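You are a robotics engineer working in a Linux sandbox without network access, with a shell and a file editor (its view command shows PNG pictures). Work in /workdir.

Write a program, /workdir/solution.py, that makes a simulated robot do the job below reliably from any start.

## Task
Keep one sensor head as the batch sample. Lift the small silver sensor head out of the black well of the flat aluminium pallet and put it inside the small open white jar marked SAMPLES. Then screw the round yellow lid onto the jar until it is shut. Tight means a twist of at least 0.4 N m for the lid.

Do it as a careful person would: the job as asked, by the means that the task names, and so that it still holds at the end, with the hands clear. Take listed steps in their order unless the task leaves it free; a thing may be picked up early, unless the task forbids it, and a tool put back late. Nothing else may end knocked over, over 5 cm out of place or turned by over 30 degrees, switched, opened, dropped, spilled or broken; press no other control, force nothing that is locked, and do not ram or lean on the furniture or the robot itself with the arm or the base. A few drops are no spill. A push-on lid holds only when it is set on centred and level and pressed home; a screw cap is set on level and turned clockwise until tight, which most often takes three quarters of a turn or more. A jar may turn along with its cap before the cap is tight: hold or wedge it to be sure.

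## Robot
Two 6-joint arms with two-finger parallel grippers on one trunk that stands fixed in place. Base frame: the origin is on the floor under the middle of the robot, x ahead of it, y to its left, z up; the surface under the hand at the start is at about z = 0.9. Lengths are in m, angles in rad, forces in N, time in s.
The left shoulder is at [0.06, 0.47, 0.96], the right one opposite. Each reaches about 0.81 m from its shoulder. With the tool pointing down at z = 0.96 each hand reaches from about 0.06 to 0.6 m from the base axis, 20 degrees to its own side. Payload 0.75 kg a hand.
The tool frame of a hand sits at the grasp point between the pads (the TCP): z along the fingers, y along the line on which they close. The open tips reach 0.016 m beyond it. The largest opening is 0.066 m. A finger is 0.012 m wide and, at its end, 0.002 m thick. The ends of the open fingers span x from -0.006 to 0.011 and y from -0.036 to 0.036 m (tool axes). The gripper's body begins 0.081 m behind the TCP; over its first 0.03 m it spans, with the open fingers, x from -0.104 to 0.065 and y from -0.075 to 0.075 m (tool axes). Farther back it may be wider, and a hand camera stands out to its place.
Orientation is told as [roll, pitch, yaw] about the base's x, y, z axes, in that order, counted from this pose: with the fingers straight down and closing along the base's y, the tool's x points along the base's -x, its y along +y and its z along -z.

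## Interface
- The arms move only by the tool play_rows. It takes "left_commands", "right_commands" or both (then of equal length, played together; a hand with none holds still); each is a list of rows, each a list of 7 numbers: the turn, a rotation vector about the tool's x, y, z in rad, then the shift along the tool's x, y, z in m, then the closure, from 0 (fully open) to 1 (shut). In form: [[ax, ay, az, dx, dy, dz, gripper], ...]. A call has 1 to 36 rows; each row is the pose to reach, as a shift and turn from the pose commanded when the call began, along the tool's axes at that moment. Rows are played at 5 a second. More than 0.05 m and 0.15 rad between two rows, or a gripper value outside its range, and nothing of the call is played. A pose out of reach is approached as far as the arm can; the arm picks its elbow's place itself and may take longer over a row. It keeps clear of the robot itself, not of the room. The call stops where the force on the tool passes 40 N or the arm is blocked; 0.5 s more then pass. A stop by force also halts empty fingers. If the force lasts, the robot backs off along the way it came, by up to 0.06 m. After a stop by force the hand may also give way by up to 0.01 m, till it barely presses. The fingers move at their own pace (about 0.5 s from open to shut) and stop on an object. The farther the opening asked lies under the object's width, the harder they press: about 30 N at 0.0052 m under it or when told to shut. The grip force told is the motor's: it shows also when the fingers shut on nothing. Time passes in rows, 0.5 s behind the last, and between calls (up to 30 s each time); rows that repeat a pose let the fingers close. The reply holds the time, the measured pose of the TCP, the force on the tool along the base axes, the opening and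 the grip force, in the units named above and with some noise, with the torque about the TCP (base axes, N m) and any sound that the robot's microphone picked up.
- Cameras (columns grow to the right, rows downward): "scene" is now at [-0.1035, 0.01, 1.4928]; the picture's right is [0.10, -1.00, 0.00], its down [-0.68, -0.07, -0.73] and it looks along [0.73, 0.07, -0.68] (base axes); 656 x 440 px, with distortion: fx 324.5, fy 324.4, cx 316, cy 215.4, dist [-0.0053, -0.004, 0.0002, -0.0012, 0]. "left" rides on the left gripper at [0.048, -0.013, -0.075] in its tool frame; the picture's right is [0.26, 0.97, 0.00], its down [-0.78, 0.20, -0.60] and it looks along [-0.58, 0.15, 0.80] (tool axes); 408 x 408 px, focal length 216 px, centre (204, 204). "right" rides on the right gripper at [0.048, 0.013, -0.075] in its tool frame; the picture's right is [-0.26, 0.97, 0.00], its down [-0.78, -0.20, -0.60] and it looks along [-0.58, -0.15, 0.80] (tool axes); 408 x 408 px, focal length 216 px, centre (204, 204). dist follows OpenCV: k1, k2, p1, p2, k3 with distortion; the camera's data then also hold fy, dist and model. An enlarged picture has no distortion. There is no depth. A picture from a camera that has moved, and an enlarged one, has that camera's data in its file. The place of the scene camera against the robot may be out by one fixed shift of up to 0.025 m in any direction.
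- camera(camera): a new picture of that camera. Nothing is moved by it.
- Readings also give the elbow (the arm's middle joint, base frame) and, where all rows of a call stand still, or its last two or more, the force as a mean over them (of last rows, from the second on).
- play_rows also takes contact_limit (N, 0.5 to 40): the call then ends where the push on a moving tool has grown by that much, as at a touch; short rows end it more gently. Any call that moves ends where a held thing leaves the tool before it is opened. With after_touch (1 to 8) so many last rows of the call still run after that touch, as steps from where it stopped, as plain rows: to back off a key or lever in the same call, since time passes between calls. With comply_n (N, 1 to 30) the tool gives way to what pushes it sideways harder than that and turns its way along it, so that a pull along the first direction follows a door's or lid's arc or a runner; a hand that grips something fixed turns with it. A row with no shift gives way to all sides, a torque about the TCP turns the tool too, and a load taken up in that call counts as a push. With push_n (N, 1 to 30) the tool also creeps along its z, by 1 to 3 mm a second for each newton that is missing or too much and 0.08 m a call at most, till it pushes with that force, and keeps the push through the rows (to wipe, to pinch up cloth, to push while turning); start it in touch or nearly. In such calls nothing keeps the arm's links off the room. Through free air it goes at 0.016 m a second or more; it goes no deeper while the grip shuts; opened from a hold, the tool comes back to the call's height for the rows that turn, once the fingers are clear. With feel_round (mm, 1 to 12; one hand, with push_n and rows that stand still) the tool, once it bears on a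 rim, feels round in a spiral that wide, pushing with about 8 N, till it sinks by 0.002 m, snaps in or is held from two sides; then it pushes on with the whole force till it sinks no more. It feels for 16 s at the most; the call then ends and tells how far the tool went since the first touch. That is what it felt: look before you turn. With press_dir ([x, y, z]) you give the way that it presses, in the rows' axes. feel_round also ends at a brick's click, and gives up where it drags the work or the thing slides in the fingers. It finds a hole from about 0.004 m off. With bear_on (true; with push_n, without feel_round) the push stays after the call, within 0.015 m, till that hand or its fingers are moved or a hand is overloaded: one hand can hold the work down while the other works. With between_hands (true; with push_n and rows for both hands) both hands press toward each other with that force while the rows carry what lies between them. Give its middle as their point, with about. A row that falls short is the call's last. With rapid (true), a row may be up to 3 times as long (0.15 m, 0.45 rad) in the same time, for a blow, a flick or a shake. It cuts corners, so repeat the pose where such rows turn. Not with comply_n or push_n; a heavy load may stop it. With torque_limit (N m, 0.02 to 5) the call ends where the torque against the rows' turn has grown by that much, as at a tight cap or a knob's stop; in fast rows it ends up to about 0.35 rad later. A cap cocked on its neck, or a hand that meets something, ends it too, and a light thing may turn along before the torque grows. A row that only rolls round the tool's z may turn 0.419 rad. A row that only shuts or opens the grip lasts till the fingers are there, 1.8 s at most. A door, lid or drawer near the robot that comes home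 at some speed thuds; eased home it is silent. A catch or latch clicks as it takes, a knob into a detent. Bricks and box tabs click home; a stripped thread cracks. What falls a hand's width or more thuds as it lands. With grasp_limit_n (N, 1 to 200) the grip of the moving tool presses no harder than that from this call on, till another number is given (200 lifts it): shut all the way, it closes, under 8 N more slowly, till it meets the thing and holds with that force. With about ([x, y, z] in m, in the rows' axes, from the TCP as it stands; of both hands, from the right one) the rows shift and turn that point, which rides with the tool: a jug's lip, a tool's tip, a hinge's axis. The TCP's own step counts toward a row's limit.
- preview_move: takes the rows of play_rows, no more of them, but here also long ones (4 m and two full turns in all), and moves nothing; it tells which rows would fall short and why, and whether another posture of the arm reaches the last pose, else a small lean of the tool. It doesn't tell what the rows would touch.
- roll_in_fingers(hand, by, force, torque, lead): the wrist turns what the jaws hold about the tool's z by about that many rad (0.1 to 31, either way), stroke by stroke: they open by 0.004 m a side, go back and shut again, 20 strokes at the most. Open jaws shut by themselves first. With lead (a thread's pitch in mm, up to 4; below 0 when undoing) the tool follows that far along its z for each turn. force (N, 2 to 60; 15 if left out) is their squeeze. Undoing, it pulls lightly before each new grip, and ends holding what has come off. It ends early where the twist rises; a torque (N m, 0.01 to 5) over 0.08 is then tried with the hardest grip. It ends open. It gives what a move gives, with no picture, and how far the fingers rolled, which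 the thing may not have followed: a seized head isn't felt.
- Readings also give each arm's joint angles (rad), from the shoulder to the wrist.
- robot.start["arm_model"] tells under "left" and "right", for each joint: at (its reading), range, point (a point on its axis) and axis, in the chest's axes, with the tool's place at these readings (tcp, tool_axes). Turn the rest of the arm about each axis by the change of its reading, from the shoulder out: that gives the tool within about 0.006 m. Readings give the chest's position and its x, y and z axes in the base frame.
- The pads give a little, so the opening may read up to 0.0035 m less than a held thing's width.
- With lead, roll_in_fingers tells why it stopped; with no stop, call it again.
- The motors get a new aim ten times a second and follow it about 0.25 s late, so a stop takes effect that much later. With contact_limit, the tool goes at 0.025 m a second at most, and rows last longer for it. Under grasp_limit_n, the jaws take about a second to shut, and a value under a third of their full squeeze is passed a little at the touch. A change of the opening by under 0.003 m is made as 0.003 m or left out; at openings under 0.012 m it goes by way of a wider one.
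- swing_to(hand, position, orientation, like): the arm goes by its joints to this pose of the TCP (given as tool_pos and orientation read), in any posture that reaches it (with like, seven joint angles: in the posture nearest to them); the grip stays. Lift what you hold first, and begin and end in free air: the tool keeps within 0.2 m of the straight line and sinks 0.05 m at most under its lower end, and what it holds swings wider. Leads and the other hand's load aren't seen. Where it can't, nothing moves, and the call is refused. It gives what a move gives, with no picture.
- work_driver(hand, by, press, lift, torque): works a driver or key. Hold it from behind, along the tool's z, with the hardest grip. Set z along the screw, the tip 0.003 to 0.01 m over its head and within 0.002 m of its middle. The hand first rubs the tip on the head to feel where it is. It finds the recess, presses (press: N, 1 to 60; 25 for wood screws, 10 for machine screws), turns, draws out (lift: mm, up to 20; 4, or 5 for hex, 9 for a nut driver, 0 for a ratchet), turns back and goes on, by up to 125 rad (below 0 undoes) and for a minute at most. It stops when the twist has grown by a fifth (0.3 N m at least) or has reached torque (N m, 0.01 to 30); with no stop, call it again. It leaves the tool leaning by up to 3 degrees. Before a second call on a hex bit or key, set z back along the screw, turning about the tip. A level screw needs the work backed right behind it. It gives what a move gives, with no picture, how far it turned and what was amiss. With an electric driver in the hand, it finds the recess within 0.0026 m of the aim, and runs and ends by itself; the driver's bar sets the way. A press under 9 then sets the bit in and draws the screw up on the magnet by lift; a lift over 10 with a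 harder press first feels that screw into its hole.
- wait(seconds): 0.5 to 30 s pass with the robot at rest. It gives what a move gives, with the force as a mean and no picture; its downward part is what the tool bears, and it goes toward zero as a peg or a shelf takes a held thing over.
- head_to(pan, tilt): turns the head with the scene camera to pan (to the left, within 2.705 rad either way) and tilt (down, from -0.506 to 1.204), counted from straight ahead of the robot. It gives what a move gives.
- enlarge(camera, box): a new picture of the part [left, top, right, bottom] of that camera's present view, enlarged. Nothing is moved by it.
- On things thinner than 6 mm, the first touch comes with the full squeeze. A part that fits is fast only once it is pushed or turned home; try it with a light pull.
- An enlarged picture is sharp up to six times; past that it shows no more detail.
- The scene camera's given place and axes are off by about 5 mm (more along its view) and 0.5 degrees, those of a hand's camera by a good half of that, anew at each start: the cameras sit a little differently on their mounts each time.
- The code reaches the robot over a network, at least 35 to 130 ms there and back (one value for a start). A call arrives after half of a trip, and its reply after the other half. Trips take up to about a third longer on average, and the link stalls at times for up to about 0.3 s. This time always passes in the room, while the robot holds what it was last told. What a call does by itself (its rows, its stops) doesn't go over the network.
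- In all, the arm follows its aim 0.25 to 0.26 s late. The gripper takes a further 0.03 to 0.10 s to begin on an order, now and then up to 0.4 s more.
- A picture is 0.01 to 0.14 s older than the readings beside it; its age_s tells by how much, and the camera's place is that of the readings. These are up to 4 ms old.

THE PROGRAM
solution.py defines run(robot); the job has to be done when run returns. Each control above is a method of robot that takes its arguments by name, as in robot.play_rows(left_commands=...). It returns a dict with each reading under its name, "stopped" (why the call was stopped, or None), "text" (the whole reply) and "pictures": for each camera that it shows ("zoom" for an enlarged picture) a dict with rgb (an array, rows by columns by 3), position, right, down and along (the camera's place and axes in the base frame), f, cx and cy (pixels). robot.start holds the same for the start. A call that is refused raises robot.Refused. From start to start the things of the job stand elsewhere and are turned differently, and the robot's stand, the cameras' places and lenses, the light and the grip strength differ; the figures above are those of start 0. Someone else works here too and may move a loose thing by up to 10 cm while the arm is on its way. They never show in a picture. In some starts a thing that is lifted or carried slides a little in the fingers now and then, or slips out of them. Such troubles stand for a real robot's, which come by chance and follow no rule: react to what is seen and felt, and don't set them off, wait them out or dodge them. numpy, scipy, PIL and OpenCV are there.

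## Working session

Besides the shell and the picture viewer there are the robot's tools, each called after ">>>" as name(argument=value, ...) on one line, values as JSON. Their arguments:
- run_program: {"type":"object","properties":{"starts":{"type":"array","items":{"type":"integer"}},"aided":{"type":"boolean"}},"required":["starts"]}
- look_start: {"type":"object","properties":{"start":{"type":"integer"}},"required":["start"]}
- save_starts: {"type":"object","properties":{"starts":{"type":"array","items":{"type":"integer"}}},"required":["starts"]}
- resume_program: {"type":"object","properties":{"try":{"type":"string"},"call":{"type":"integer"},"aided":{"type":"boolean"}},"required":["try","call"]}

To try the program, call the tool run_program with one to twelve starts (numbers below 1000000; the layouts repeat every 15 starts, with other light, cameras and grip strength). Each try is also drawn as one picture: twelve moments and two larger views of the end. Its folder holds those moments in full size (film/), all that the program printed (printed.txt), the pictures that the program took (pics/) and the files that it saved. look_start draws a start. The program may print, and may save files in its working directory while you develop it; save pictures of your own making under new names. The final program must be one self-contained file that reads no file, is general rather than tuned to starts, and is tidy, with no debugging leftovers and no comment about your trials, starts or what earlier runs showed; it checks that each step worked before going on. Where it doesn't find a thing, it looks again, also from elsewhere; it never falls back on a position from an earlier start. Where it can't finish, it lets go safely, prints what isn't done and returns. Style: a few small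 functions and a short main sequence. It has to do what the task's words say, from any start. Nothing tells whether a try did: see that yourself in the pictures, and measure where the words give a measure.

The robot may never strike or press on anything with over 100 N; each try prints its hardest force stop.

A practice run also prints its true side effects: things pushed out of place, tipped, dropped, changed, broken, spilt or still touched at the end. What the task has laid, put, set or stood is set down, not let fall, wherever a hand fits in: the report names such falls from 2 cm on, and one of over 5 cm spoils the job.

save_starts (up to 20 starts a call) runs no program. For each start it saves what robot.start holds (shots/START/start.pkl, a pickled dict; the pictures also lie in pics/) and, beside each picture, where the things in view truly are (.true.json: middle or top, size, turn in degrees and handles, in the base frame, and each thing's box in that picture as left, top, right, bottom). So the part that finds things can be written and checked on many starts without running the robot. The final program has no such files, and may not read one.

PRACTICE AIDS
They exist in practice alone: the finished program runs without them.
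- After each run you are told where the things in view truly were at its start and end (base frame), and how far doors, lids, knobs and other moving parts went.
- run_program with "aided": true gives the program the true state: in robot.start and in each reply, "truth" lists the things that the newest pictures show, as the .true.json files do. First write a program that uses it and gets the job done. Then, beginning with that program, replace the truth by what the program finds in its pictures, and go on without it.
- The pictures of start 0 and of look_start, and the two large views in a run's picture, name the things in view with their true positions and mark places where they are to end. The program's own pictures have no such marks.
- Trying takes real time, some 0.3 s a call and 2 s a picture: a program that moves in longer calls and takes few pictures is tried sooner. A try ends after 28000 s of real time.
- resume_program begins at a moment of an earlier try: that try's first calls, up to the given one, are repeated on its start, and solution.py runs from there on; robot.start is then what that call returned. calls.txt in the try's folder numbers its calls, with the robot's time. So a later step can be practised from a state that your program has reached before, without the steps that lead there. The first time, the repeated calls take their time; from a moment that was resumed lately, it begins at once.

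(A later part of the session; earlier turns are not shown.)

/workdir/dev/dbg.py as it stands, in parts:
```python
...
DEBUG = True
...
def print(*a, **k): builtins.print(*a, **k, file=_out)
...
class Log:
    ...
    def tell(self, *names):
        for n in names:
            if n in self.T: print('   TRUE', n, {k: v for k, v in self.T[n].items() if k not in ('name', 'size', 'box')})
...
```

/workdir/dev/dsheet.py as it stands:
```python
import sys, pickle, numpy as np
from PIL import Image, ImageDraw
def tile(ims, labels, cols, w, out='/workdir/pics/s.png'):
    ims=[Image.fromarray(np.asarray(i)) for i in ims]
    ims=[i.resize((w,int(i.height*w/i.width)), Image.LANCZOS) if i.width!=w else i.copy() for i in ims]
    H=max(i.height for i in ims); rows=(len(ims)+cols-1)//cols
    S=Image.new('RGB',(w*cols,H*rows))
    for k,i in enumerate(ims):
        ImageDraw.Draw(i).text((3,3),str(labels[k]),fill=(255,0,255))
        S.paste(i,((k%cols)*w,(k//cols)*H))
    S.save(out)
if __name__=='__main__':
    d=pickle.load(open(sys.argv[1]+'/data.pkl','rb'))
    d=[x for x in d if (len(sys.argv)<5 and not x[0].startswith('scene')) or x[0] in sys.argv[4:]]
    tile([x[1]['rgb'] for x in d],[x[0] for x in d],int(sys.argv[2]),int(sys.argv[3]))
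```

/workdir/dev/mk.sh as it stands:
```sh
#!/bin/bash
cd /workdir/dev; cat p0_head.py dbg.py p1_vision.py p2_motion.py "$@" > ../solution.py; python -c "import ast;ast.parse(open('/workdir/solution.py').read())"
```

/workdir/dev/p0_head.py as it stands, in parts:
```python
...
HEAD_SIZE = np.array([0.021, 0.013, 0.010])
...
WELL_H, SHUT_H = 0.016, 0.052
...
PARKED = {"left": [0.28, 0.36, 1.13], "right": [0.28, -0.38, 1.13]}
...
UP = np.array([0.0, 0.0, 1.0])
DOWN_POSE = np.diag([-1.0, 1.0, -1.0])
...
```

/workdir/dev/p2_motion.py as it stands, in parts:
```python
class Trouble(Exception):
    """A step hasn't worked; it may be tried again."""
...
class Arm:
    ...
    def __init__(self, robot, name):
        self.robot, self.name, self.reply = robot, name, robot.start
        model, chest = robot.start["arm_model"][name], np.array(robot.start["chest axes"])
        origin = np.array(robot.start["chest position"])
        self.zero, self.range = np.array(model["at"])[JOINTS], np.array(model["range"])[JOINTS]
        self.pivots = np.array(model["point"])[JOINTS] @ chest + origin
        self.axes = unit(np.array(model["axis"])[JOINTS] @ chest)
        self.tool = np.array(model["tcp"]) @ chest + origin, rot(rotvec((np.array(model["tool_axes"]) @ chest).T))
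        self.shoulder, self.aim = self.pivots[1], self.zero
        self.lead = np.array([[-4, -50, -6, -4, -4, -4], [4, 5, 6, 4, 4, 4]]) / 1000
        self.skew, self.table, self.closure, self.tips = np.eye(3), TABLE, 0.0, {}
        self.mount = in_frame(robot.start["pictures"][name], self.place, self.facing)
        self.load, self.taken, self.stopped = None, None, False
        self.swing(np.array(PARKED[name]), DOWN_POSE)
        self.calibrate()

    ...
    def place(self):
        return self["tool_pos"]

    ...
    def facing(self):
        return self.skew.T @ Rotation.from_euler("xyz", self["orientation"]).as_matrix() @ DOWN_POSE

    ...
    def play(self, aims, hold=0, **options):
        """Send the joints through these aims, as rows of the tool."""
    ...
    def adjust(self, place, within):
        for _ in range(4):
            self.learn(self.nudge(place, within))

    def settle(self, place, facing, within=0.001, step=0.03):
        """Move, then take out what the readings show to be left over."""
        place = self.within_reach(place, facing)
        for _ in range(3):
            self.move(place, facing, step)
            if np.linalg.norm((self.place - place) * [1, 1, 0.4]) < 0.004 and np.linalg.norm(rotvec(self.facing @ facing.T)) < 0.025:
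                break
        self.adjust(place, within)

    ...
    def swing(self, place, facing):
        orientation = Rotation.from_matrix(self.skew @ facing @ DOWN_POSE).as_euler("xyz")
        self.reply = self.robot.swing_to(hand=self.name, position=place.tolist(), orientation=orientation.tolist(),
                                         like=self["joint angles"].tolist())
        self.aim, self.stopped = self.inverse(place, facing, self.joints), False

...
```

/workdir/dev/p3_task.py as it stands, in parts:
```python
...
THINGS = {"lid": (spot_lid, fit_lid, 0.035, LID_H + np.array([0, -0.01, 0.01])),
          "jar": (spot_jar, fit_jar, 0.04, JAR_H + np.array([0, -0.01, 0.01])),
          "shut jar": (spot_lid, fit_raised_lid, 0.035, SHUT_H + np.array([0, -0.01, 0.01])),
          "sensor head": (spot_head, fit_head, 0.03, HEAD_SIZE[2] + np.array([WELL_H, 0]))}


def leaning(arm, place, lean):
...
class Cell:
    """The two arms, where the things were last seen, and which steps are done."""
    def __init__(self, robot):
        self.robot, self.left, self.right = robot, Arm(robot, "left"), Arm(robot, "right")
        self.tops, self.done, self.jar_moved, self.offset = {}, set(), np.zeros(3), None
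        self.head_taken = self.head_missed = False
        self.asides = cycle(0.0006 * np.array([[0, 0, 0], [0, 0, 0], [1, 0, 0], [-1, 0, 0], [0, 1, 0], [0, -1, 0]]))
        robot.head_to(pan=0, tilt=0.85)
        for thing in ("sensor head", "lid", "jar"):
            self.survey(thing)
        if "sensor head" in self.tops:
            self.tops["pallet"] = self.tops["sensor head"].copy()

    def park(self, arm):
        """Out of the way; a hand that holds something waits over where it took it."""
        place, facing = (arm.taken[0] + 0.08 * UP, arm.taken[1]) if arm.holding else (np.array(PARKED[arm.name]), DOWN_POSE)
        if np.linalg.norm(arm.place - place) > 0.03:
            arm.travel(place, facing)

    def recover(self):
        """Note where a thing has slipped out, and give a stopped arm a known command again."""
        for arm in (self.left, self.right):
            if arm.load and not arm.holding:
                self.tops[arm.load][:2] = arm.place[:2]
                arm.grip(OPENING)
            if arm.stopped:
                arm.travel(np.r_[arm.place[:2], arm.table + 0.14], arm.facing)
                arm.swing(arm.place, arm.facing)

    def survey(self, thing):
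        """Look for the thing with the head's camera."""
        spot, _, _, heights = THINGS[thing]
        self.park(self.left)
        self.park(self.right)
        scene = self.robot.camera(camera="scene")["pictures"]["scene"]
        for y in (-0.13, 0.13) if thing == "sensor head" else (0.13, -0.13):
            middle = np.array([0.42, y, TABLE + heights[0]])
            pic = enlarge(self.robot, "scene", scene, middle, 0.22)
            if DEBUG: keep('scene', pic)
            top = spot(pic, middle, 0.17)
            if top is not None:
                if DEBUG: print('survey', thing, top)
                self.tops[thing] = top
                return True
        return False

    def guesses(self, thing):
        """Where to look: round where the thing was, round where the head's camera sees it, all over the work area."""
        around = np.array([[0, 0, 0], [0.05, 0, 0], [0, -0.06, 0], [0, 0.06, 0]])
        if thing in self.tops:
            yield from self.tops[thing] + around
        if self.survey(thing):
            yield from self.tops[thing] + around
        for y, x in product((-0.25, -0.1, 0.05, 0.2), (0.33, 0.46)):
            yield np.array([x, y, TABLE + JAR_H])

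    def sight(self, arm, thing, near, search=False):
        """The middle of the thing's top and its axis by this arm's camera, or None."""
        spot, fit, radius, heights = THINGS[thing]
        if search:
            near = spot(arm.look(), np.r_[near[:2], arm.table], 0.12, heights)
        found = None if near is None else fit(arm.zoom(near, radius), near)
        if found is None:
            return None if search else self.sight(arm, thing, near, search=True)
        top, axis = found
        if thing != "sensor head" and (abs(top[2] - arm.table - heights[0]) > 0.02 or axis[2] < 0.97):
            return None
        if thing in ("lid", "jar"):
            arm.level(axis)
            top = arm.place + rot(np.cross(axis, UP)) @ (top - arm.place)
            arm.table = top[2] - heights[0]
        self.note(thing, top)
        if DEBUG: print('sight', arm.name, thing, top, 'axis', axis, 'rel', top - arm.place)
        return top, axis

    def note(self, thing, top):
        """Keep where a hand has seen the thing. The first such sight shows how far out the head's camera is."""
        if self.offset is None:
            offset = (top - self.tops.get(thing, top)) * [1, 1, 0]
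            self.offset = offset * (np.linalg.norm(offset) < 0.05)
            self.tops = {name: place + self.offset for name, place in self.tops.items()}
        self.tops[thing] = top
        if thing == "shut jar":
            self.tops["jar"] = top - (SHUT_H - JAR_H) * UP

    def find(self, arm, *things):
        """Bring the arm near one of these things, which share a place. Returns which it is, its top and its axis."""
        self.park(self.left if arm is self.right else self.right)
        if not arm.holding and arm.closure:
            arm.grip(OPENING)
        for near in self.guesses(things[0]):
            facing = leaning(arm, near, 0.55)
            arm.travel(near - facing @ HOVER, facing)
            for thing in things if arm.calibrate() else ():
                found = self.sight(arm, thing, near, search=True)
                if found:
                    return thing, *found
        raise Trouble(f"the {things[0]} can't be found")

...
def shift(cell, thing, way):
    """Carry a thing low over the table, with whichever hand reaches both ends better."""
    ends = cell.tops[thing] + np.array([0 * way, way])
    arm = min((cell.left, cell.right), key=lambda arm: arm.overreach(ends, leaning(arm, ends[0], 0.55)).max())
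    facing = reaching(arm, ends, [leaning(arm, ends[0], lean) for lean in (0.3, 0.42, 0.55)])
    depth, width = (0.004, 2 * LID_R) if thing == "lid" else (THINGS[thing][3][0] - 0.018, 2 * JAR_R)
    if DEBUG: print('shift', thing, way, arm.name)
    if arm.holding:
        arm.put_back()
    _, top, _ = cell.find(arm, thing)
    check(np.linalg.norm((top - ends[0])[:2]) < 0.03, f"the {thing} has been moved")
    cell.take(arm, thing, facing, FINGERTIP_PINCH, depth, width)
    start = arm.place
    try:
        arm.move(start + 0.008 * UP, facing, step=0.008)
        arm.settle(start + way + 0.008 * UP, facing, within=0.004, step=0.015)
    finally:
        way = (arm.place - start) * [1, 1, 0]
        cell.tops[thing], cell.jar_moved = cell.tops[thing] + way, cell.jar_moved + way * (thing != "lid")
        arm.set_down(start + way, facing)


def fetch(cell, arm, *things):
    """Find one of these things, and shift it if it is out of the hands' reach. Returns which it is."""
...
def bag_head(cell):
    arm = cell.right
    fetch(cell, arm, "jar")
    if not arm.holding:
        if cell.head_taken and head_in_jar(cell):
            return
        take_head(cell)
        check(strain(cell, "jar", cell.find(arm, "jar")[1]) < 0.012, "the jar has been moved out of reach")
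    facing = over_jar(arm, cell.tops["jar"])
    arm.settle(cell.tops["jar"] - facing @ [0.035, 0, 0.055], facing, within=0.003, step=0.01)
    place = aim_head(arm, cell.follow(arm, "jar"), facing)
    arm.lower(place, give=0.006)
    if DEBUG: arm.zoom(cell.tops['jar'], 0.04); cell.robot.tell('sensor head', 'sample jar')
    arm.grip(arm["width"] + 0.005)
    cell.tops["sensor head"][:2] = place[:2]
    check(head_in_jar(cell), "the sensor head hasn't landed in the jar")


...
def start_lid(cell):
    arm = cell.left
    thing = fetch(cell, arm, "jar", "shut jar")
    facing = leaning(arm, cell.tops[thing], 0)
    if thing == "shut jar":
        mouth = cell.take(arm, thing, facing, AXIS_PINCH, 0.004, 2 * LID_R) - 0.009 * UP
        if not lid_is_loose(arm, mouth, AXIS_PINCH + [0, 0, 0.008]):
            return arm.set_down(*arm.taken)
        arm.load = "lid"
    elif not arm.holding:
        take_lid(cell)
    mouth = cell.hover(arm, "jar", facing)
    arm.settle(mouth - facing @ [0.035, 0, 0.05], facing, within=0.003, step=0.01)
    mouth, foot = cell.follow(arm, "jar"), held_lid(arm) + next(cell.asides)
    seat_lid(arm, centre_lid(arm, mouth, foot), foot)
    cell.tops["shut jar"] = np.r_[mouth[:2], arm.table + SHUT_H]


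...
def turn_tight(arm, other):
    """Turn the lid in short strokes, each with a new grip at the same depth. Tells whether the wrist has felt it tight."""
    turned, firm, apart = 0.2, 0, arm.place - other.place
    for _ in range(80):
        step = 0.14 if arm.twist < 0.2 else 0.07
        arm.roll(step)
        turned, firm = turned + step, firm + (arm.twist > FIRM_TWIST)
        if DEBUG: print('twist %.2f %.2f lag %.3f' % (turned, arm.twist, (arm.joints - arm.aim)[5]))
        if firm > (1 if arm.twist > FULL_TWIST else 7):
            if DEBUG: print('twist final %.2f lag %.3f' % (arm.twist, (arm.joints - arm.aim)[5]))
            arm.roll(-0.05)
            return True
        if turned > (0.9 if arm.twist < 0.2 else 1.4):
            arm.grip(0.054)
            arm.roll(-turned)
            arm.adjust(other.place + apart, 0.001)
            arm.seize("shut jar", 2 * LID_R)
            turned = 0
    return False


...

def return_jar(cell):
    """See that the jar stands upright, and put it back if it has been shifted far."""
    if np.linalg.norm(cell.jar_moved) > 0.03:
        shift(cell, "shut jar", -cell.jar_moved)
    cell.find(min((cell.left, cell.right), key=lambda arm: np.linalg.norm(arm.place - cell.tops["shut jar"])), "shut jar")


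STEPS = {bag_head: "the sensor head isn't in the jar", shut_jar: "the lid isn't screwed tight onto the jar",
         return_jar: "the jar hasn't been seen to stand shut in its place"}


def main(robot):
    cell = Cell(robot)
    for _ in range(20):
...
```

```bash
cd /workdir; for s in 52 61; do grep -E "^held \[|outline share|TROUBLE|TRUE lid" runs/028_start$s/dbg.txt | head -12 | cut -c1-200; echo; done; for s in 57 59 61; do grep -E "^twist" runs/028_start$s/dbg.txt | tail -22 | awk '{printf "%s/%s/%s ", $2,$3,$5}'; echo; done; n=$(grep -n "^STOP" runs/028_start60/dbg.txt | cut -d: -f1); sed -n "$((n-6)),$((n+32))p" runs/028_start60/dbg.txt | cut -c1-250
```

```text
outline share 0.6444444444444445
held [ 0.0004 -0.0001  0.0062] [ 0.0702 -0.0169 -0.9974]
TROUBLE: the lid has slid in the fingers
   TRUE lid {'centre': [0.409, 0.15, 0.906], 'yaw': -88.0, 'tilt': 0, 'foot_top_z': [0.9, 0.912]}
outline share 0.6777777777777778
held [-0.0003 -0.0001  0.0059] [-0.034  -0.0217 -0.9992]
   TRUE lid {'centre': [0.329, 0.076, 0.949], 'yaw': -25.0, 'tilt': 2, 'foot_top_z': [0.942, 0.956]}
   TRUE lid {'centre': [0.331, 0.08, 0.948], 'yaw': 151.0, 'tilt': 0, 'foot_top_z': [0.942, 0.954]}
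outline share 0.9555555555555556
outline share 0.8888888888888888
outline share 1.0
outline share 0.9222222222222223

outline share 0.6666666666666666
held [ 0.0005 -0.      0.0104] [ 0.1188  0.0128 -0.9928]
TROUBLE: the lid has slid in the fingers
   TRUE lid {'centre': [0.41, 0.099, 0.906], 'yaw': -88.0, 'tilt': 0, 'foot_top_z': [0.9, 0.912]}
outline share 0.6555555555555556
held [ 0.0007 -0.0001  0.0095] [-0.013  -0.0185 -0.9997]
   TRUE lid {'centre': [0.349, 0.036, 0.952], 'yaw': -29.0, 'tilt': 5, 'foot_top_z': [0.943, 0.96]}
TROUBLE: the lid doesn't go onto the neck
   TRUE lid {'centre': [0.349, 0.036, 0.966], 'yaw': -29.0, 'tilt': 5, 'foot_top_z': [0.957, 0.975]}
outline share 0.6444444444444445
held [0.0009 0.0001 0.0095] [ 0.0383 -0.0031 -0.9993]
   TRUE lid {'centre': [0.348, 0.038, 0.95], 'yaw': -29.0, 'tilt': 8, 'foot_top_z': [0.94, 0.961]}

0.84/0.11/0.012 0.98/0.19/0.009 0.14/0.09/0.008 0.28/0.19/0.014 0.42/0.11/0.007 0.56/0.20/0.017 0.70/0.06/0.006 0.84/0.20/0.013 0.98/0.32/0.018 1.05/0.50/0.033 1.12/0.51/0.036 1.19/0.69/0.039 1.26/0.60/0.044 1.33/0.65/0.043 1.40/0.62/0.037 0.14/0.56/0.040 0.21/0.61/0.035 0.28/0.71/0.044 0.35/0.43/0.026 0.42/0.36/0.027 0.49/0.57/0.028 final/0.57/0.028 
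0.98/0.06/0.005 0.14/0.11/0.008 0.28/-0.01/0.006 0.42/0.06/0.007 0.56/0.11/0.009 0.70/0.05/0.006 0.84/0.04/0.008 0.98/0.02/0.004 0.14/0.16/0.019 0.28/0.17/0.021 0.42/0.38/0.036 0.49/0.44/0.041 0.56/0.50/0.037 0.63/0.52/0.038 0.70/0.39/0.032 0.77/0.36/0.020 0.84/0.23/0.021 0.91/0.53/0.042 0.98/0.65/0.042 1.05/0.71/0.050 1.12/0.76/0.055 final/0.76/0.055 
0.42/0.04/0.007 0.56/0.09/0.006 0.70/0.04/0.005 0.84/0.14/0.009 0.98/0.10/0.011 0.14/0.15/0.013 0.28/0.01/0.001 0.42/0.16/0.013 0.56/0.18/0.012 0.70/0.17/0.016 0.84/0.36/0.028 0.91/0.49/0.033 0.98/0.50/0.038 1.05/0.58/0.047 1.12/0.69/0.046 1.19/0.66/0.049 1.26/0.73/0.055 1.33/0.70/0.052 1.40/0.58/0.046 0.14/0.71/0.051 0.21/0.80/0.057 final/0.80/0.057 
outline share 1.0
sight left shut jar [0.3859 0.081  0.9514] axis [-0.0159  0.0133  0.9998] rel [-0.0005  0.0008 -0.0253]
  mv l t=200 to [0.386  0.0805 0.9594] err [-0.9  0.6 -3.3] rot [1. 3. 1.] lead [ -4 -39  -8   4   2   6] el 1.07 Fz 3.5 w 0.0656
   nd err [-0.8  0.7 -3.1] step [-7. -0. -5.] lead [ -4 -45  -8   4  -4   3] q5 1.52 Fz -1.5
   nd err [-0.2  0.2 -0.9] step [-6. -0. -5.] lead [ -3 -47  -8   1  -5   1] q5 1.53 Fz -1.9
  mv l t=204 to [0.3859 0.0807 0.963 ] err [ 0.1  1.  -3.7] rot [ 1.  1. -4.] lead [  4  -4 -19  -1  10  -3] el 1.06 Fz 0.2 w 0.0424
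STOP left t: 206.5
left_tool_pos: [0.3937, 0.1083, 0.9729]
left_orientation: [-0.119, -0.433, -1.424]
left_force: [-2.5, 3.1, -0.6]
left_moment: [-0.07, 0.0, 0.03]
left_width: 0.0
left_grasp_force: 26.3
left_joint angles: [0.675, 0.319, 0.0, 1.497, 0.424, 1.119, -0.923]
left_elbow: [0.1782, 0.3761, 1.2259]
right_tool_pos: [0.2745, -0.3832, 1.1435]
right_orientation: [0.031, -0.014, -0.004]
right_force: [0.3, -0.3, 0.6]
right_moment: [-0.05, 0.16, 0.0]
right_width: 0.0656
right_grasp_force: 0.0
right_joint angles: [0.365, -0.4, 0.0, 1.688, 0.024, 1.829, 0.372]
right_elbow: [0.002, -0.492, 1.2599]
left joints allow a turn about the tool's z of: [2.094, -3.84]
chest position: [0.0001, -0.0001, 0.9601]
chest axes: [[1.0, 0.0, 0.0], [0.0, 1.0, 0.0], [0.0, 0.0, 1.0]]
head pan, tilt: [0.0, 0.852]
stopped in row 7 (left hand): the held thing left the tool; the commanded pose is now the measured one
  mv l t=210 to [0.3937 0.1082 1.023 ] err [-0.1 -1.1 10.4] rot [-17. -14.   6.] lead [ 3  7 -3 -2  4  0] el 0.97 Fz -8.9 w 0.066
TROUBLE: stopped in row 7 (left hand): the held thing left the tool; the commanded pose is now the measured one
   TRUE lid {'centre': [0.392, 0.1, 0.947], 'yaw': 122.0, 'tilt': 0, 'foot_top_z': [0.941, 0.953]}
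   TRUE sample jar {'centre': [0.392, 0.1, 0.924], 'yaw': -70.0, 'tilt': 0, 'foot_top_z': [0.9, 0.948]}
   TRUE sensor head {'centre': [0.391, 0.098, 0.909], 'yaw': -131.0, 'tilt': 0, 'foot_top_z': [0.904, 0.914]}
  mv l t=211 to [0.3936 0.1071 1.04  ] err [ 0.3 -0.4  0. ] rot [0. 0. 1.] lead [ 3  5  1 -2  2 -1] el 0.94 Fz -9.2 w 0.066
== shut_jar 188
  mv l t=219 to [0.358  0.1582 1.0144] err [1.4 0.  9.8] rot [-13. -17.   2.] lead [ -3 -32   2   6  -8   0] el 1.84 Fz 3.3 w 0.066
jar score 0.009262383
lid score 0.9798603
outline share 1.0
```

```bash
cd /workdir; for s in 52 55; do n=$(grep -n "^twist" runs/028_start$s/dbg.txt | head -1| cut -d: -f1); sed -n "$((n-12)),$((n+45))p" runs/028_start$s/dbg.txt | grep -v "^twist 0.[2-8]" | cut -c1-170; echo; done; grep -n "^==" runs/028_start54/dbg.txt
```

```text
  mv r t=212 to [0.3275 0.0138 1.0252] err [ 0.6 -0.2 -0.8] rot [ 1. -8.  2.] lead [  1  -4 -19   5  -2   7] el 1.50 Fz -2.8 w 0.066
  mv r t=213 to [0.3308 0.0459 0.9869] err [-1.3  1.4  0.4] rot [ 2.  4. -2.] lead [ -2  -6 -16   5  -2   0] el 1.43 Fz -1.1 w 0.066
   nd err [ 0.4  0.1 -0.2] step [ -0. -17.   0.] lead [ -1  -5 -18  -4   0   2] q5 0.71 Fz -1.8
tilted score 1.922838 [ 0.0036 -0.0032  0.009 ]
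  mv r t=215 to [0.336  0.0587 0.9768] err [2.4 0.1 1.3] rot [ 1. -5. -2.] lead [  1  -8 -10  10  -3  -2] el 1.37 Fz -2.7 w 0.066
   nd err [-0.8  0.1  1.2] step [ 0. 11. 10.] lead [  1  -6 -12   5   6   1] q5 0.71 Fz -0.2
tilted score 1.9100674 [-0.0007 -0.001   0.003 ]
  mv r t=218 to [0.3375 0.0792 0.9496] err [ 1.4 -2.7 -2.5] rot [-6.  2. -1.] lead [  6  -7 -16  -4  -6   5] el 1.33 Fz 1.0 w 0.066
   nd err [-0.5  0.9 -0.1] step [-0. 29. -0.] lead [  4 -10 -11   8  -2   3] q5 0.67 Fz -1.2
   nd err [ 0.9  0.3 -0.7] step [ -0. -10.   0.] lead [  3 -10  -9   3  -1  -4] q5 0.67 Fz -0.6
   TRUE lid {'centre': [0.338, 0.103, 0.967], 'yaw': 156.0, 'tilt': 29, 'foot_top_z': [0.947, 0.986]}
   TRUE sample jar {'centre': [0.338, 0.092, 0.946], 'yaw': -55.0, 'tilt': 29, 'foot_top_z': [0.907, 0.984]}
twist 0.90 0.12 lag 0.012
   nd err [-0.5  0.5  2.9] step [7. 0. 6.] lead [-1  3 -9 -1  5  5] q5 0.98 Fz 3.7
   nd err [ 1.7 -0.8 -0.2] step [ 7.  0. -3.] lead [-1  1 -8  1  0  0] q5 0.99 Fz 3.9
   nd err [ 0.5  0.4 -1.6] step [-0.  0.  9.] lead [ 0 -1 -8  1  5  2] q5 0.98 Fz 1.5
   nd err [-0.3  0.2 -3.1] step [-0.  4.  0.] lead [-1 -4 -9  9  4 -2] q5 0.99 Fz -0.8
twist 0.14 0.12 lag 0.014
twist 0.98 0.05 lag 0.003
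   nd err [-0.9  0.7  0.5] step [-11.  -8.  -0.] lead [  0 -36  -9  -6   0   7] q5 0.99 Fz -1.0
   nd err [-0.9  0.8  0.7] step [ 0.  0. -6.] lead [  0 -35  -9  -6  -6   7] q5 0.99 Fz -4.1
   nd err [0.2 0.3 1.2] step [ 0.  0. -6.] lead [  1 -34 -10  -7  -5   5] q5 0.99 Fz -1.5
twist 0.14 0.01 lag 0.002
twist 0.98 0.08 lag 0.006
   nd err [ 0.6 -2.   1.4] step [7. 7. 0.] lead [-1  3 -9  1  4  0] q5 0.98 Fz 5.1
   nd err [-0.1  0.2 -1.5] step [ 0. -9.  9.] lead [ 0 -2 -9 -7  3  2] q5 0.98 Fz 0.6
twist 0.14 0.04 lag 0.005
twist 0.98 0.05 lag 0.007
   nd err [ 1.1 -1.  -1. ] step [-8. 11. -4.] lead [  0 -39  -9   0   3   4] q5 0.99 Fz -1.0
   nd err [ 0.6 -0.7 -0.8] step [-0. -0.  7.] lead [  0 -39  -8   3   7  -1] q5 0.98 Fz -4.7
   nd err [-0.6  0.1 -0.8] step [-0. -0.  4.] lead [  0 -38  -8   2   4   0] q5 0.99 Fz -5.1
twist 0.14 0.07 lag 0.005
twist final 0.76 lag 0.048
   TRUE lid {'centre': [0.336, 0.104, 0.963], 'yaw': -81.0, 'tilt': 28, 'foot_top_z': [0.946, 0.98]}

  mv l t=223 to [0.3975 0.0912 0.9649] err [-0.6  0.1 -1.2] rot [-4.  1.  2.] lead [ -3 -45 -24   0  10  -3] el 1.03 Fz -8.2 w 0.0426
  mv l t=225 to [0.4027 0.1181 0.9682] err [0.8 0.5 0.9] rot [ 2. -8. -2.] lead [ -4 -42  -8   6   3  -2] el 1.46 Fz 0.2 w 0.0426
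  mv r t=230 to [0.3839 0.0216 1.0187] err [2.6 0.2 4.5] rot [ 10. -11.  -0.] lead [  6  -6 -13   3  -9   7] el 1.28 Fz -3.9 w 0.0657
  mv r t=232 to [0.39   0.0532 0.9804] err [-0.1  0.7 -1.3] rot [-1. -4. -1.] lead [  4  -8 -15   0  -3   6] el 1.21 Fz -2.5 w 0.0657
tilted score 1.9219401 [ 0.0009 -0.0041  0.003 ]
  mv r t=233 to [0.3939 0.0649 0.9643] err [-0.4  0.8  0.2] rot [-1.  6. -0.] lead [  4 -11  -7   2 -11   1] el 1.15 Fz -0.5 w 0.0657
tilted score 1.9193743 [-0.    -0.001  0.003]
  mv r t=235 to [0.398  0.0851 0.9371] err [ 1.1 -0.9 -0.3] rot [ 4. -1. -5.] lead [  5  -8 -15  -2  -1   7] el 1.09 Fz -2.1 w 0.0657
   nd err [-0.6  1.3  0.6] step [ 0. 12.  0.] lead [  4 -10 -12   0  -1   5] q5 0.75 Fz -0.6
   nd err [0.2 0.2 0. ] step [ -0. -12.   0.] lead [  3  -9 -13   1  -1  -1] q5 0.75 Fz 0.4
   TRUE lid {'centre': [0.402, 0.109, 0.961], 'yaw': 142.0, 'tilt': 28, 'foot_top_z': [0.942, 0.98]}
   TRUE sample jar {'centre': [0.401, 0.099, 0.94], 'yaw': 127.0, 'tilt': 27, 'foot_top_z': [0.902, 0.979]}
twist 0.90 0.01 lag -0.003
   nd err [-0.1 -0.4  3.1] step [ 9. 12. -5.] lead [ -2   5 -14  11   4  -4] q5 1.19 Fz 4.9
   nd err [-0.3 -0.9  0.2] step [ 6. -0.  0.] lead [ -2   4 -14   6   4  -2] q5 1.18 Fz 5.1
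   nd err [ 0.4 -0.1 -2.5] step [-0. -6.  0.] lead [ -1  -1 -13   0   4   1] q5 1.18 Fz 2.5
   nd err [0.3 0.4 0.9] step [-5.  0.  0.] lead [ -1 -38 -16   2   6   1] q5 1.18 Fz -4.6
twist 0.14 0.09 lag 0.004
twist 0.98 0.13 lag 0.006
   nd err [-0.1 -0.1 -0.6] step [ 7.  0. -3.] lead [ -2   1 -11   1   0   2] q5 1.19 Fz 2.8
twist 0.14 0.10 lag 0.011
twist 0.91 0.73 lag 0.047
twist 0.98 0.77 lag 0.046
twist final 0.77 lag 0.046
   TRUE lid {'centre': [0.403, 0.11, 0.957], 'yaw': -7.0, 'tilt': 28, 'foot_top_z': [0.941, 0.973]}
   TRUE sample jar {'centre': [0.402, 0.1, 0.938], 'yaw': 126.0, 'tilt': 28, 'foot_top_z': [0.9, 0.976]}
  mv r t=282 to [0.3876 0.0363 0.9959] err [  0.8  -0.  -12.9] rot [-18.  15.  -1.] lead [ -2 -46   4   1  -2  -4] el 1.26 Fz -0.3 w 0.0659
  mv r t=287 to [ 0.28 -0.38  1.13] err [-3.4 -2.4  6.2] rot [ 13. -29.   2.] lead [  3 -18 -17  -1   4   3] el 1.71 Fz -5.4 w 0.0659
  mv l t=289 to [0.3975 0.0912 0.9649] err [ 1.4 -1.  -1.4] rot [-2.  5.  4.] lead [  4  -8 -14  -5   7   3] el 1.01 Fz 0.3 w 0.0426
   nd err [ 0.4 -0.7  1. ] step [4. 0. 8.] lead [  1  -6 -13   0  10   0] q5 1.58 Fz 0.4
   nd err [-0.1 -1.1  2.4] step [ 6. -0.  4.] lead [  1  -3 -14  -4  11   0] q5 1.58 Fz 0.2
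  mv l t=295 to [0.3976 0.0902 1.0121] err [ 0.   0.9 -5.8] rot [ 9.  5. -1.] lead [  1 -12 -27  -3  14   0] el 0.85 Fz -8.7 w 0.0655
== return_jar 255
  mv l t=304 to [0.367  0.1673 1.0215] err [-0.4 -1.1  3.1] rot [-11.   1.   0.] lead [ -3 -35  -5   1  -1   5] el 1.81 Fz 3.2 w 0.0655
lid score 0.94265056
outline share 1.0
sight left shut jar [0.3884 0.083  0.9495] axis [ 0.0042 -0.0011  1.    ] rel [ 0.0218 -0.0832 -0.0751]
  mv l t=309 to [0.28 0.36 1.13] err [-1.4  0.9  5.7] rot [ -9. -15.   4.] lead [ -1 -23 -18  -4   9  -3] el 1.66 Fz -6.6 w 0.0655
END
   TRUE lid {'centre': [0.387, 0.079, 0.946], 'yaw': -11.0, 'tilt': 0, 'foot_top_z': [0.94, 0.952]}
   TRUE sample jar {'centre': [0.387, 0.079, 0.924], 'yaw': 118.0, 'tilt': 0, 'foot_top_z': [0.9, 0.948]}
   TRUE sensor head {'centre': [0.389, 0.089, 0.909], 'yaw': -84.0, 'tilt': 0, 'foot_top_z': [0.904, 0.914]}

13:== bag_head 13
90:== bag_head 76
207:== shut_jar 175
292:== tighten_lid 248
344:== return_jar 300
```

```bash
cd /workdir/dev; grep -E "TRUE sample jar|^shift" ../runs/028_start54/dbg.txt | cut -c1-140; python - <<'E'
s=open('p2_motion.py').read()
s=s.replace('''    def settle(self, place, facing, within=0.001, step=0.03):''','''    def rest(self):
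        """Aim each joint at the middle of its friction, so that it doesn't creep on."""
        self.play([self.joints + self.lead.mean(0)], hold=1)

    def settle(self, place, facing, within=0.001, step=0.03):''')
open('p2_motion.py','w').write(s)
s=open('p3_task.py').read()
s=s.replace('''    turned, firm, apart = 0.2, 0, arm.place - other.place
''','''    turned, firm, apart = 0.2, 0, arm.place - other.place
    arm.rest()
''')
s=s.replace('''            arm.adjust(other.place + apart, 0.001)
''','''            if abs((other.place + apart - arm.place) @ arm.facing[:, 2]) > 0.0025:
                arm.adjust(other.place + apart, 0.0015)
                arm.rest()
''')
open('p3_task.py','w').write(s)
E
cat > x5.py <<'E'

def main(robot):
    cell = Cell(robot)
    cell.tops["shut jar"] = np.array([0.343, 0.08, 0.952])
    cell.find(cell.right, "shut jar")
    shift(cell, "shut jar", np.array([0.012, -0.105, 0]))
    cell.park(cell.right)
    robot.tell('sample jar')
E
./mk.sh p3_task.py x5.py
```

```text
shift jar [0.   0.04 0.  ] left
   TRUE sample jar {'centre': [0.35, -0.061, 0.924], 'yaw': -69.0, 'tilt': 0, 'foot_top_z': [0.9, 0.948]}
shift jar [-0.015  0.135  0.   ] right
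   TRUE sample jar {'centre': [0.336, 0.073, 0.924], 'yaw': -71.0, 'tilt': 0, 'foot_top_z': [0.9, 0.948]}
   TRUE sample jar {'centre': [0.337, 0.072, 0.924], 'yaw': -70.0, 'tilt': 1, 'foot_top_z': [0.9, 0.949]}
   TRUE sample jar {'centre': [0.339, 0.074, 0.924], 'yaw': -88.0, 'tilt': 0, 'foot_top_z': [0.9, 0.948]}
   TRUE sample jar {'centre': [0.348, 0.092, 0.935], 'yaw': -86.0, 'tilt': 27, 'foot_top_z': [0.9, 0.969]}
   TRUE sample jar {'centre': [0.351, 0.093, 0.935], 'yaw': -86.0, 'tilt': 26, 'foot_top_z': [0.901, 0.969]}
shift shut jar [ 0.0149 -0.1731 -0.    ] right
   TRUE sample jar {'centre': [0.358, -0.092, 0.924], 'yaw': -86.0, 'tilt': 0, 'foot_top_z': [0.9, 0.948]}
```

>>> resume_program(try="028_start54", call=300, aided=true)

```text
start 54: the program ran to its end; ended at 385 s after 42 calls; force stops 0; side effects: none; picture: runs/029_start54/film.png
truly, at the start (base frame, m): sensor head middle [0.47, -0.19, 0.921], turned -90.0 degrees; sample jar middle [0.317, -0.012, 0.924], turned -71.0 degrees; lid middle [0.41, 0.05, 0.906], turned -90.0 degrees; conveyor pallet middle [0.47, -0.19, 0.912], turned -90.0 degrees; red emergency stop button middle [0.548, 0.195, 0.965], slid to 0.0 (shut 0.0, open 0.006); blue reset button middle [0.553, 0.275, 0.95], slid to -0.0 (shut 0.0, open 0.003); main switch middle [0.607, 0.185, 0.954], turned to 90.0 degrees (shut 0.0, open 90.0); top right drawer middle [0.427, -0.118, 0.748], slid to 0.0 (shut 0.0, open 0.36); conveyor switch middle [0.607, 0.245, 0.954], turned to 0.0 degrees (shut 0.0, open 70.0); black camera button middle [0.553, 0.325, 0.95], slid to -0.0 (shut 0.0, open 0.003); transfer switch middle [0.607, 0.305, 0.954], turned to 0.0 degrees (shut 0.0, open 70.0)
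truly, at the end (base frame, m): sample jar middle [0.354, -0.027, 0.924], turned -89.0 degrees; lid middle [0.354, -0.027, 0.946], turned 112.0 degrees; conveyor pallet middle [0.473, -0.189, 0.912], turned -90.0 degrees; top right drawer middle [0.427, -0.118, 0.748], slid to 0.0 (shut 0.0, open 0.36); curing drawer middle [0.71, -0.015, 0.927], slid to 0.0 (shut 0.0, open 0.115); conveyor switch middle [0.607, 0.245, 0.954], turned to 0.0 degrees (shut 0.0, open 70.0); purple start button middle [0.72, -0.06, 1.015], slid to -0.0 (shut 0.0, open 0.003); cure time dial middle [0.72, 0.03, 1.019], turned to 0.0 degrees (shut 0.0, open 110.0); middle right drawer middle [0.42, -0.118, 0.583], slid to 0.0 (shut 0.0, open 0.36); transfer switch middle [0.607, 0.305, 0.954], turned to 0.0 degrees (shut 0.0, open 70.0); white gauge button middle [0.553, 0.375, 0.95], slid to -0.0 (shut 0.0, open 0.003)
truly, parts that move: red emergency stop button slides from 0 (shut) to 6 (open) mm: 0 at the start, 0 to 0 on the way, 0 at the end; blue reset button slides from 0 (shut) to 3 (open) mm: -0 at the start, -0 to -0 on the way, -0 at the end; main switch turns from 0 (shut) to 90 (open) degrees: 90 at the start, 90 to 90 on the way, 90 at the end; top right drawer slides from 0 (shut) to 360 (open) mm: 0 at the start, 0 to 0 on the way, 0 at the end; conveyor switch turns from 0 (shut) to 70 (open) degrees: 0 at the start, 0 to 0 on the way, 0 at the end; black camera button slides from 0 (shut) to 3 (open) mm: -0 at the start, -0 to -0 on the way, -0 at the end; transfer switch turns from 0 (shut) to 70 (open) degrees: 0 at the start, 0 to 0 on the way, 0 at the end; white gauge button slides from 0 (shut) to 3 (open) mm: -0 at the start, -0 to -0 on the way, -0 at the end
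```

```bash
cd /workdir/dev; python - <<'E'
s=open('p3_task.py').read()
def rep(a,b):
    global s
    assert s.count(a)==1,(a,s.count(a))
    s=s.replace(a,b)
rep('''        self.tops, self.done, self.jar_moved, self.offset = {}, set(), np.zeros(3), None
''','''        self.done, self.home = set(), None
''')
rep('''        for thing in ("sensor head", "lid", "jar"):
            self.survey(thing)
        if "sensor head" in self.tops:
            self.tops["pallet"] = self.tops["sensor head"].copy()
''','''        self.tops = {thing: top for thing in ("sensor head", "lid", "jar") for top in self.survey(thing)}
        if "sensor head" in self.tops:
            self.tops["pallet"] = self.tops["sensor head"]
''')
rep('''                self.tops[arm.load][:2] = arm.place[:2]
''','''                self.note(arm.load, np.r_[arm.place[:2], self.tops[arm.load][2]])
''')
rep('''        """Look for the thing with the head's camera."""''','''        """Where the head's camera sees the thing: a list of one place, or of none."""''')
rep('''                self.tops[thing] = top
                return True
        return False
''','''                return [top]
        return []
''')
rep('''        if self.survey(thing):
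            yield from self.tops[thing] + around
''','''        for top in self.survey(thing):
            yield from top + around
''')
rep('''        self.note(thing, top)
        if DEBUG: print('sight\'''','''        if thing in JARS:
            self.watch_jar(top)
        self.note(thing, top)
        if DEBUG: print('sight\'''')
a=s.index('    def note(self, thing, top):'); b=s.index('    def find(self')
s=s[:a]+'''    def watch_jar(self, top):
        """The jar belongs where a hand first sees it, or where someone else then puts it."""
        change = (top - self.tops.get("jar", top)) * [1, 1, 0]
        if self.home is None and np.linalg.norm(change) < 0.05:
            self.tops = {thing: place + change for thing, place in self.tops.items()}
        if self.home is None or np.linalg.norm(change) > 0.035:
            self.home = top

    def note(self, thing, top):
        """Keep where the thing's top is."""
        for same in JARS if thing in JARS else [thing]:
            self.tops[same] = top + (THINGS[same][3][0] - THINGS[thing][3][0]) * UP

'''+s[b:]
rep('''HEAD_SIZE[2] + np.array([WELL_H, 0]))}
''','''HEAD_SIZE[2] + np.array([WELL_H, 0]))}
JARS = ("jar", "shut jar")
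''')
rep('''        cell.tops[thing], cell.jar_moved = cell.tops[thing] + way, cell.jar_moved + way * (thing != "lid")
''','''        cell.note(thing, cell.tops[thing] + way)
''')
rep('''    cell.tops["sensor head"][:2] = place[:2]
''','''    cell.note("sensor head", np.r_[place[:2], arm.table + HEAD_SIZE[2]])
''')
rep('''    cell.tops["shut jar"] = np.r_[mouth[:2], arm.table + SHUT_H]
''','')
rep('''fetch(cell, arm, "jar", "shut jar")''','''fetch(cell, arm, *JARS)''')
a=s.index('def return_jar'); b=s.index('STEPS = ')
s=s[:a]+'''def return_jar(cell):
    """See that the jar stands upright, and put it back if the hands have shifted it far."""
    for _ in range(3):
        arm = min((cell.left, cell.right), key=lambda arm: np.linalg.norm(arm.place - cell.tops["shut jar"]))
        _, top, _ = cell.find(arm, "shut jar")
        way = (cell.home - top) * [1, 1, 0]
        if np.linalg.norm(way) < 0.025:
            return
        shift(cell, "shut jar", way)
    raise Trouble("the jar can't be put back")


'''+s[b:]
open('p3_task.py','w').write(s)
s=open('p2_motion.py').read()
rep('''        self.swing(np.array(PARKED[name]), DOWN_POSE)
''','''        with suppress(robot.Refused):
            self.swing(np.array(PARKED[name]), DOWN_POSE)
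''')
open('p2_motion.py','w').write(s)
E
./mk.sh p3_task.py; cd ..; ls runs/023_start17 runs/025*; grep -n -E "TROUBLE|STOP|TRUE sensor" runs/023_start17/dbg.txt | head; cat dev/ks.py; python - <<'E'
import pickle
K=pickle.load(open('/workdir/runs/023_start17/data.pkl','rb'))
print([(i,k[0]) for i,k in enumerate(K)])
E
```

```text
runs/023_start17:
calls.txt
data.pkl
dbg.txt
film
film.png
log.pkl
pics
printed.txt
solution.py

runs/025_start32:
calls.txt
data.pkl
dbg.txt
film
film.png
log.pkl
pics
printed.txt
solution.py
62:TROUBLE: the jar has been moved
65:   TRUE sensor head {'centre': [0.326, 0.125, 0.963], 'yaw': -89.0, 'tilt': 12, 'foot_top_z': [0.955, 0.97]}
79:TROUBLE: the jar has been moved
82:   TRUE sensor head {'centre': [0.324, 0.125, 0.96], 'yaw': -90.0, 'tilt': 12, 'foot_top_z': [0.953, 0.968]}
98:TROUBLE: the jar has been moved
101:   TRUE sensor head {'centre': [0.324, 0.126, 0.96], 'yaw': -90.0, 'tilt': 12, 'foot_top_z': [0.953, 0.967]}
119:TROUBLE: the jar has been moved
122:   TRUE sensor head {'centre': [0.325, 0.125, 0.96], 'yaw': -90.0, 'tilt': 12, 'foot_top_z': [0.953, 0.967]}
139:TROUBLE: the jar has been moved
142:   TRUE sensor head {'centre': [0.325, 0.125, 0.958], 'yaw': -90.0, 'tilt': 12, 'foot_top_z': [0.951, 0.965]}
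import sys,pickle; sys.path.insert(0,'/workdir/dev')
from dsheet import tile
d=pickle.load(open(sys.argv[1]+'/data.pkl','rb'))
d=[(f'{i} {x[0]}',x[1]['rgb']) for i,x in enumerate(d) if len(sys.argv)<5 or x[0] in sys.argv[4:] or str(i) in sys.argv[4:]]
tile([x[1] for x in d],[x[0] for x in d],int(sys.argv[2]),int(sys.argv[3]))
[(0, 'zoom'), (1, 'zoom'), (2, 'zoom'), (3, 'zoom'), (4, 'scene'), (5, 'scene'), (6, 'scene'), (7, 'look'), (8, 'zoom'), (9, 'zoom'), (10, 'zoom'), (11, 'look'), (12, 'zoom'), (13, 'zoom'), (14, 'zoom'), (15, 'zoom'), (16, 'look'), (17, 'zoom'), (18, 'zoom'), (19, 'zoom'), (20, 'look'), (21, 'look'), (22, 'scene'), (23, 'look'), (24, 'zoom'), (25, 'zoom'), (26, 'zoom'), (27, 'look'), (28, 'look'), (29, 'scene'), (30, 'look'), (31, 'zoom'), (32, 'zoom'), (33, 'zoom'), (34, 'look'), (35, 'look'), (36, 'scene'), (37, 'look'), (38, 'zoom'), (39, 'zoom'), (40, 'zoom'), (41, 'look'), (42, 'look'), (43, 'scene'), (44, 'look'), (45, 'zoom'), (46, 'zoom'), (47, 'zoom'), (48, 'look'), (49, 'look'), (50, 'scene'), (51, 'look'), (52, 'zoom'), (53, 'zoom'), (54, 'zoom'), (55, 'look'), (56, 'look'), (57, 'scene'), (58, 'look'), (59, 'zoom'), (60, 'zoom'), (61, 'zoom'), (62, 'look'), (63, 'look'), (64, 'scene'), (65, 'look'), (66, 'zoom'), (67, 'zoom'), (68, 'zoom'), (69, 'look'), (70, 'look'), (71, 'scene'), (72, 'look'), (73, 'zoom'), (74, 'zoom'), (75, 'zoom'), (76, 'look'), (77, 'look'), (78, 'scene'), (79, 'look'), (80, 'zoom'), (81, 'zoom'), (82, 'zoom'), (83, 'look'), (84, 'look'), (85, 'scene'), (86, 'look'), (87, 'zoom'), (88, 'zoom'), (89, 'zoom'), (90, 'look'), (91, 'look'), (92, 'scene'), (93, 'look'), (94, 'zoom'), (95, 'zoom'), (96, 'zoom'), (97, 'look'), (98, 'look'), (99, 'scene'), (100, 'look'), (101, 'zoom'), (102, 'look'), (103, 'look'), (104, 'scene'),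 (105, 'look'), (106, 'zoom'), (107, 'zoom'), (108, 'look'), (109, 'zoom'), (110, 'zoom'), (111, 'look'), (112, 'zoom'), (113, 'look'), (114, 'zoom'), (115, 'zoom'), (116, 'look'), (117, 'zoom'), (118, 'zoom'), (119, 'zoom'), (120, 'zoom'), (121, 'look'), (122, 'zoom'), (123, 'zoom'), (124, 'zoom'), (125, 'zoom'), (126, 'zoom'), (127, 'zoom'), (128, 'look'), (129, 'zoom'), (130, 'look'), (131, 'look'), (132, 'zoom'), (133, 'zoom'), (134, 'look'), (135, 'zoom'), (136, 'zoom'), (137, 'zoom'), (138, 'zoom'), (139, 'zoom'), (140, 'look'), (141, 'look'), (142, 'look'), (143, 'zoom'), (144, 'scene')]
```

```bash
cd /workdir; grep -n -E "^STOP|TRUE sensor|^==" runs/023_start17/dbg.txt | tail -12 | cut -c1-160; sed -n 220,228p runs/023_start17/calls.txt | cut -c1-160; python dev/ks.py runs/023_start17 3 440 100 102 103 104 105 108
```

```text
240:== bag_head 186
260:   TRUE sensor head {'centre': [0.326, 0.128, 0.957], 'yaw': -90.0, 'tilt': 11, 'foot_top_z': [0.95, 0.964]}
261:== bag_head 202
281:   TRUE sensor head {'centre': [0.326, 0.128, 0.954], 'yaw': -89.0, 'tilt': 3, 'foot_top_z': [0.948, 0.959]}
282:== bag_head 218
289:STOP right t: 185.1
314:   TRUE sensor head {'centre': [0.318, 0.052, 0.91], 'yaw': 1.0, 'tilt': 90, 'foot_top_z': [0.9, 0.921]}
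316:== bag_head 229
328:== shut_jar 238
404:== tighten_lid 304
468:== return_jar 375
477:   TRUE sensor head {'centre': [0.318, 0.052, 0.91], 'yaw': 1.0, 'tilt': 90, 'foot_top_z': [0.9, 0.921]}
220 182.7 s play_rows
221 182.8 s camera
222 183.1 s enlarge
223 185.1 s play_rows
224 185.2 s camera
225 185.2 s camera
226 185.3 s camera
227 186.9 s play_rows
228 188.3 s play_rows
```

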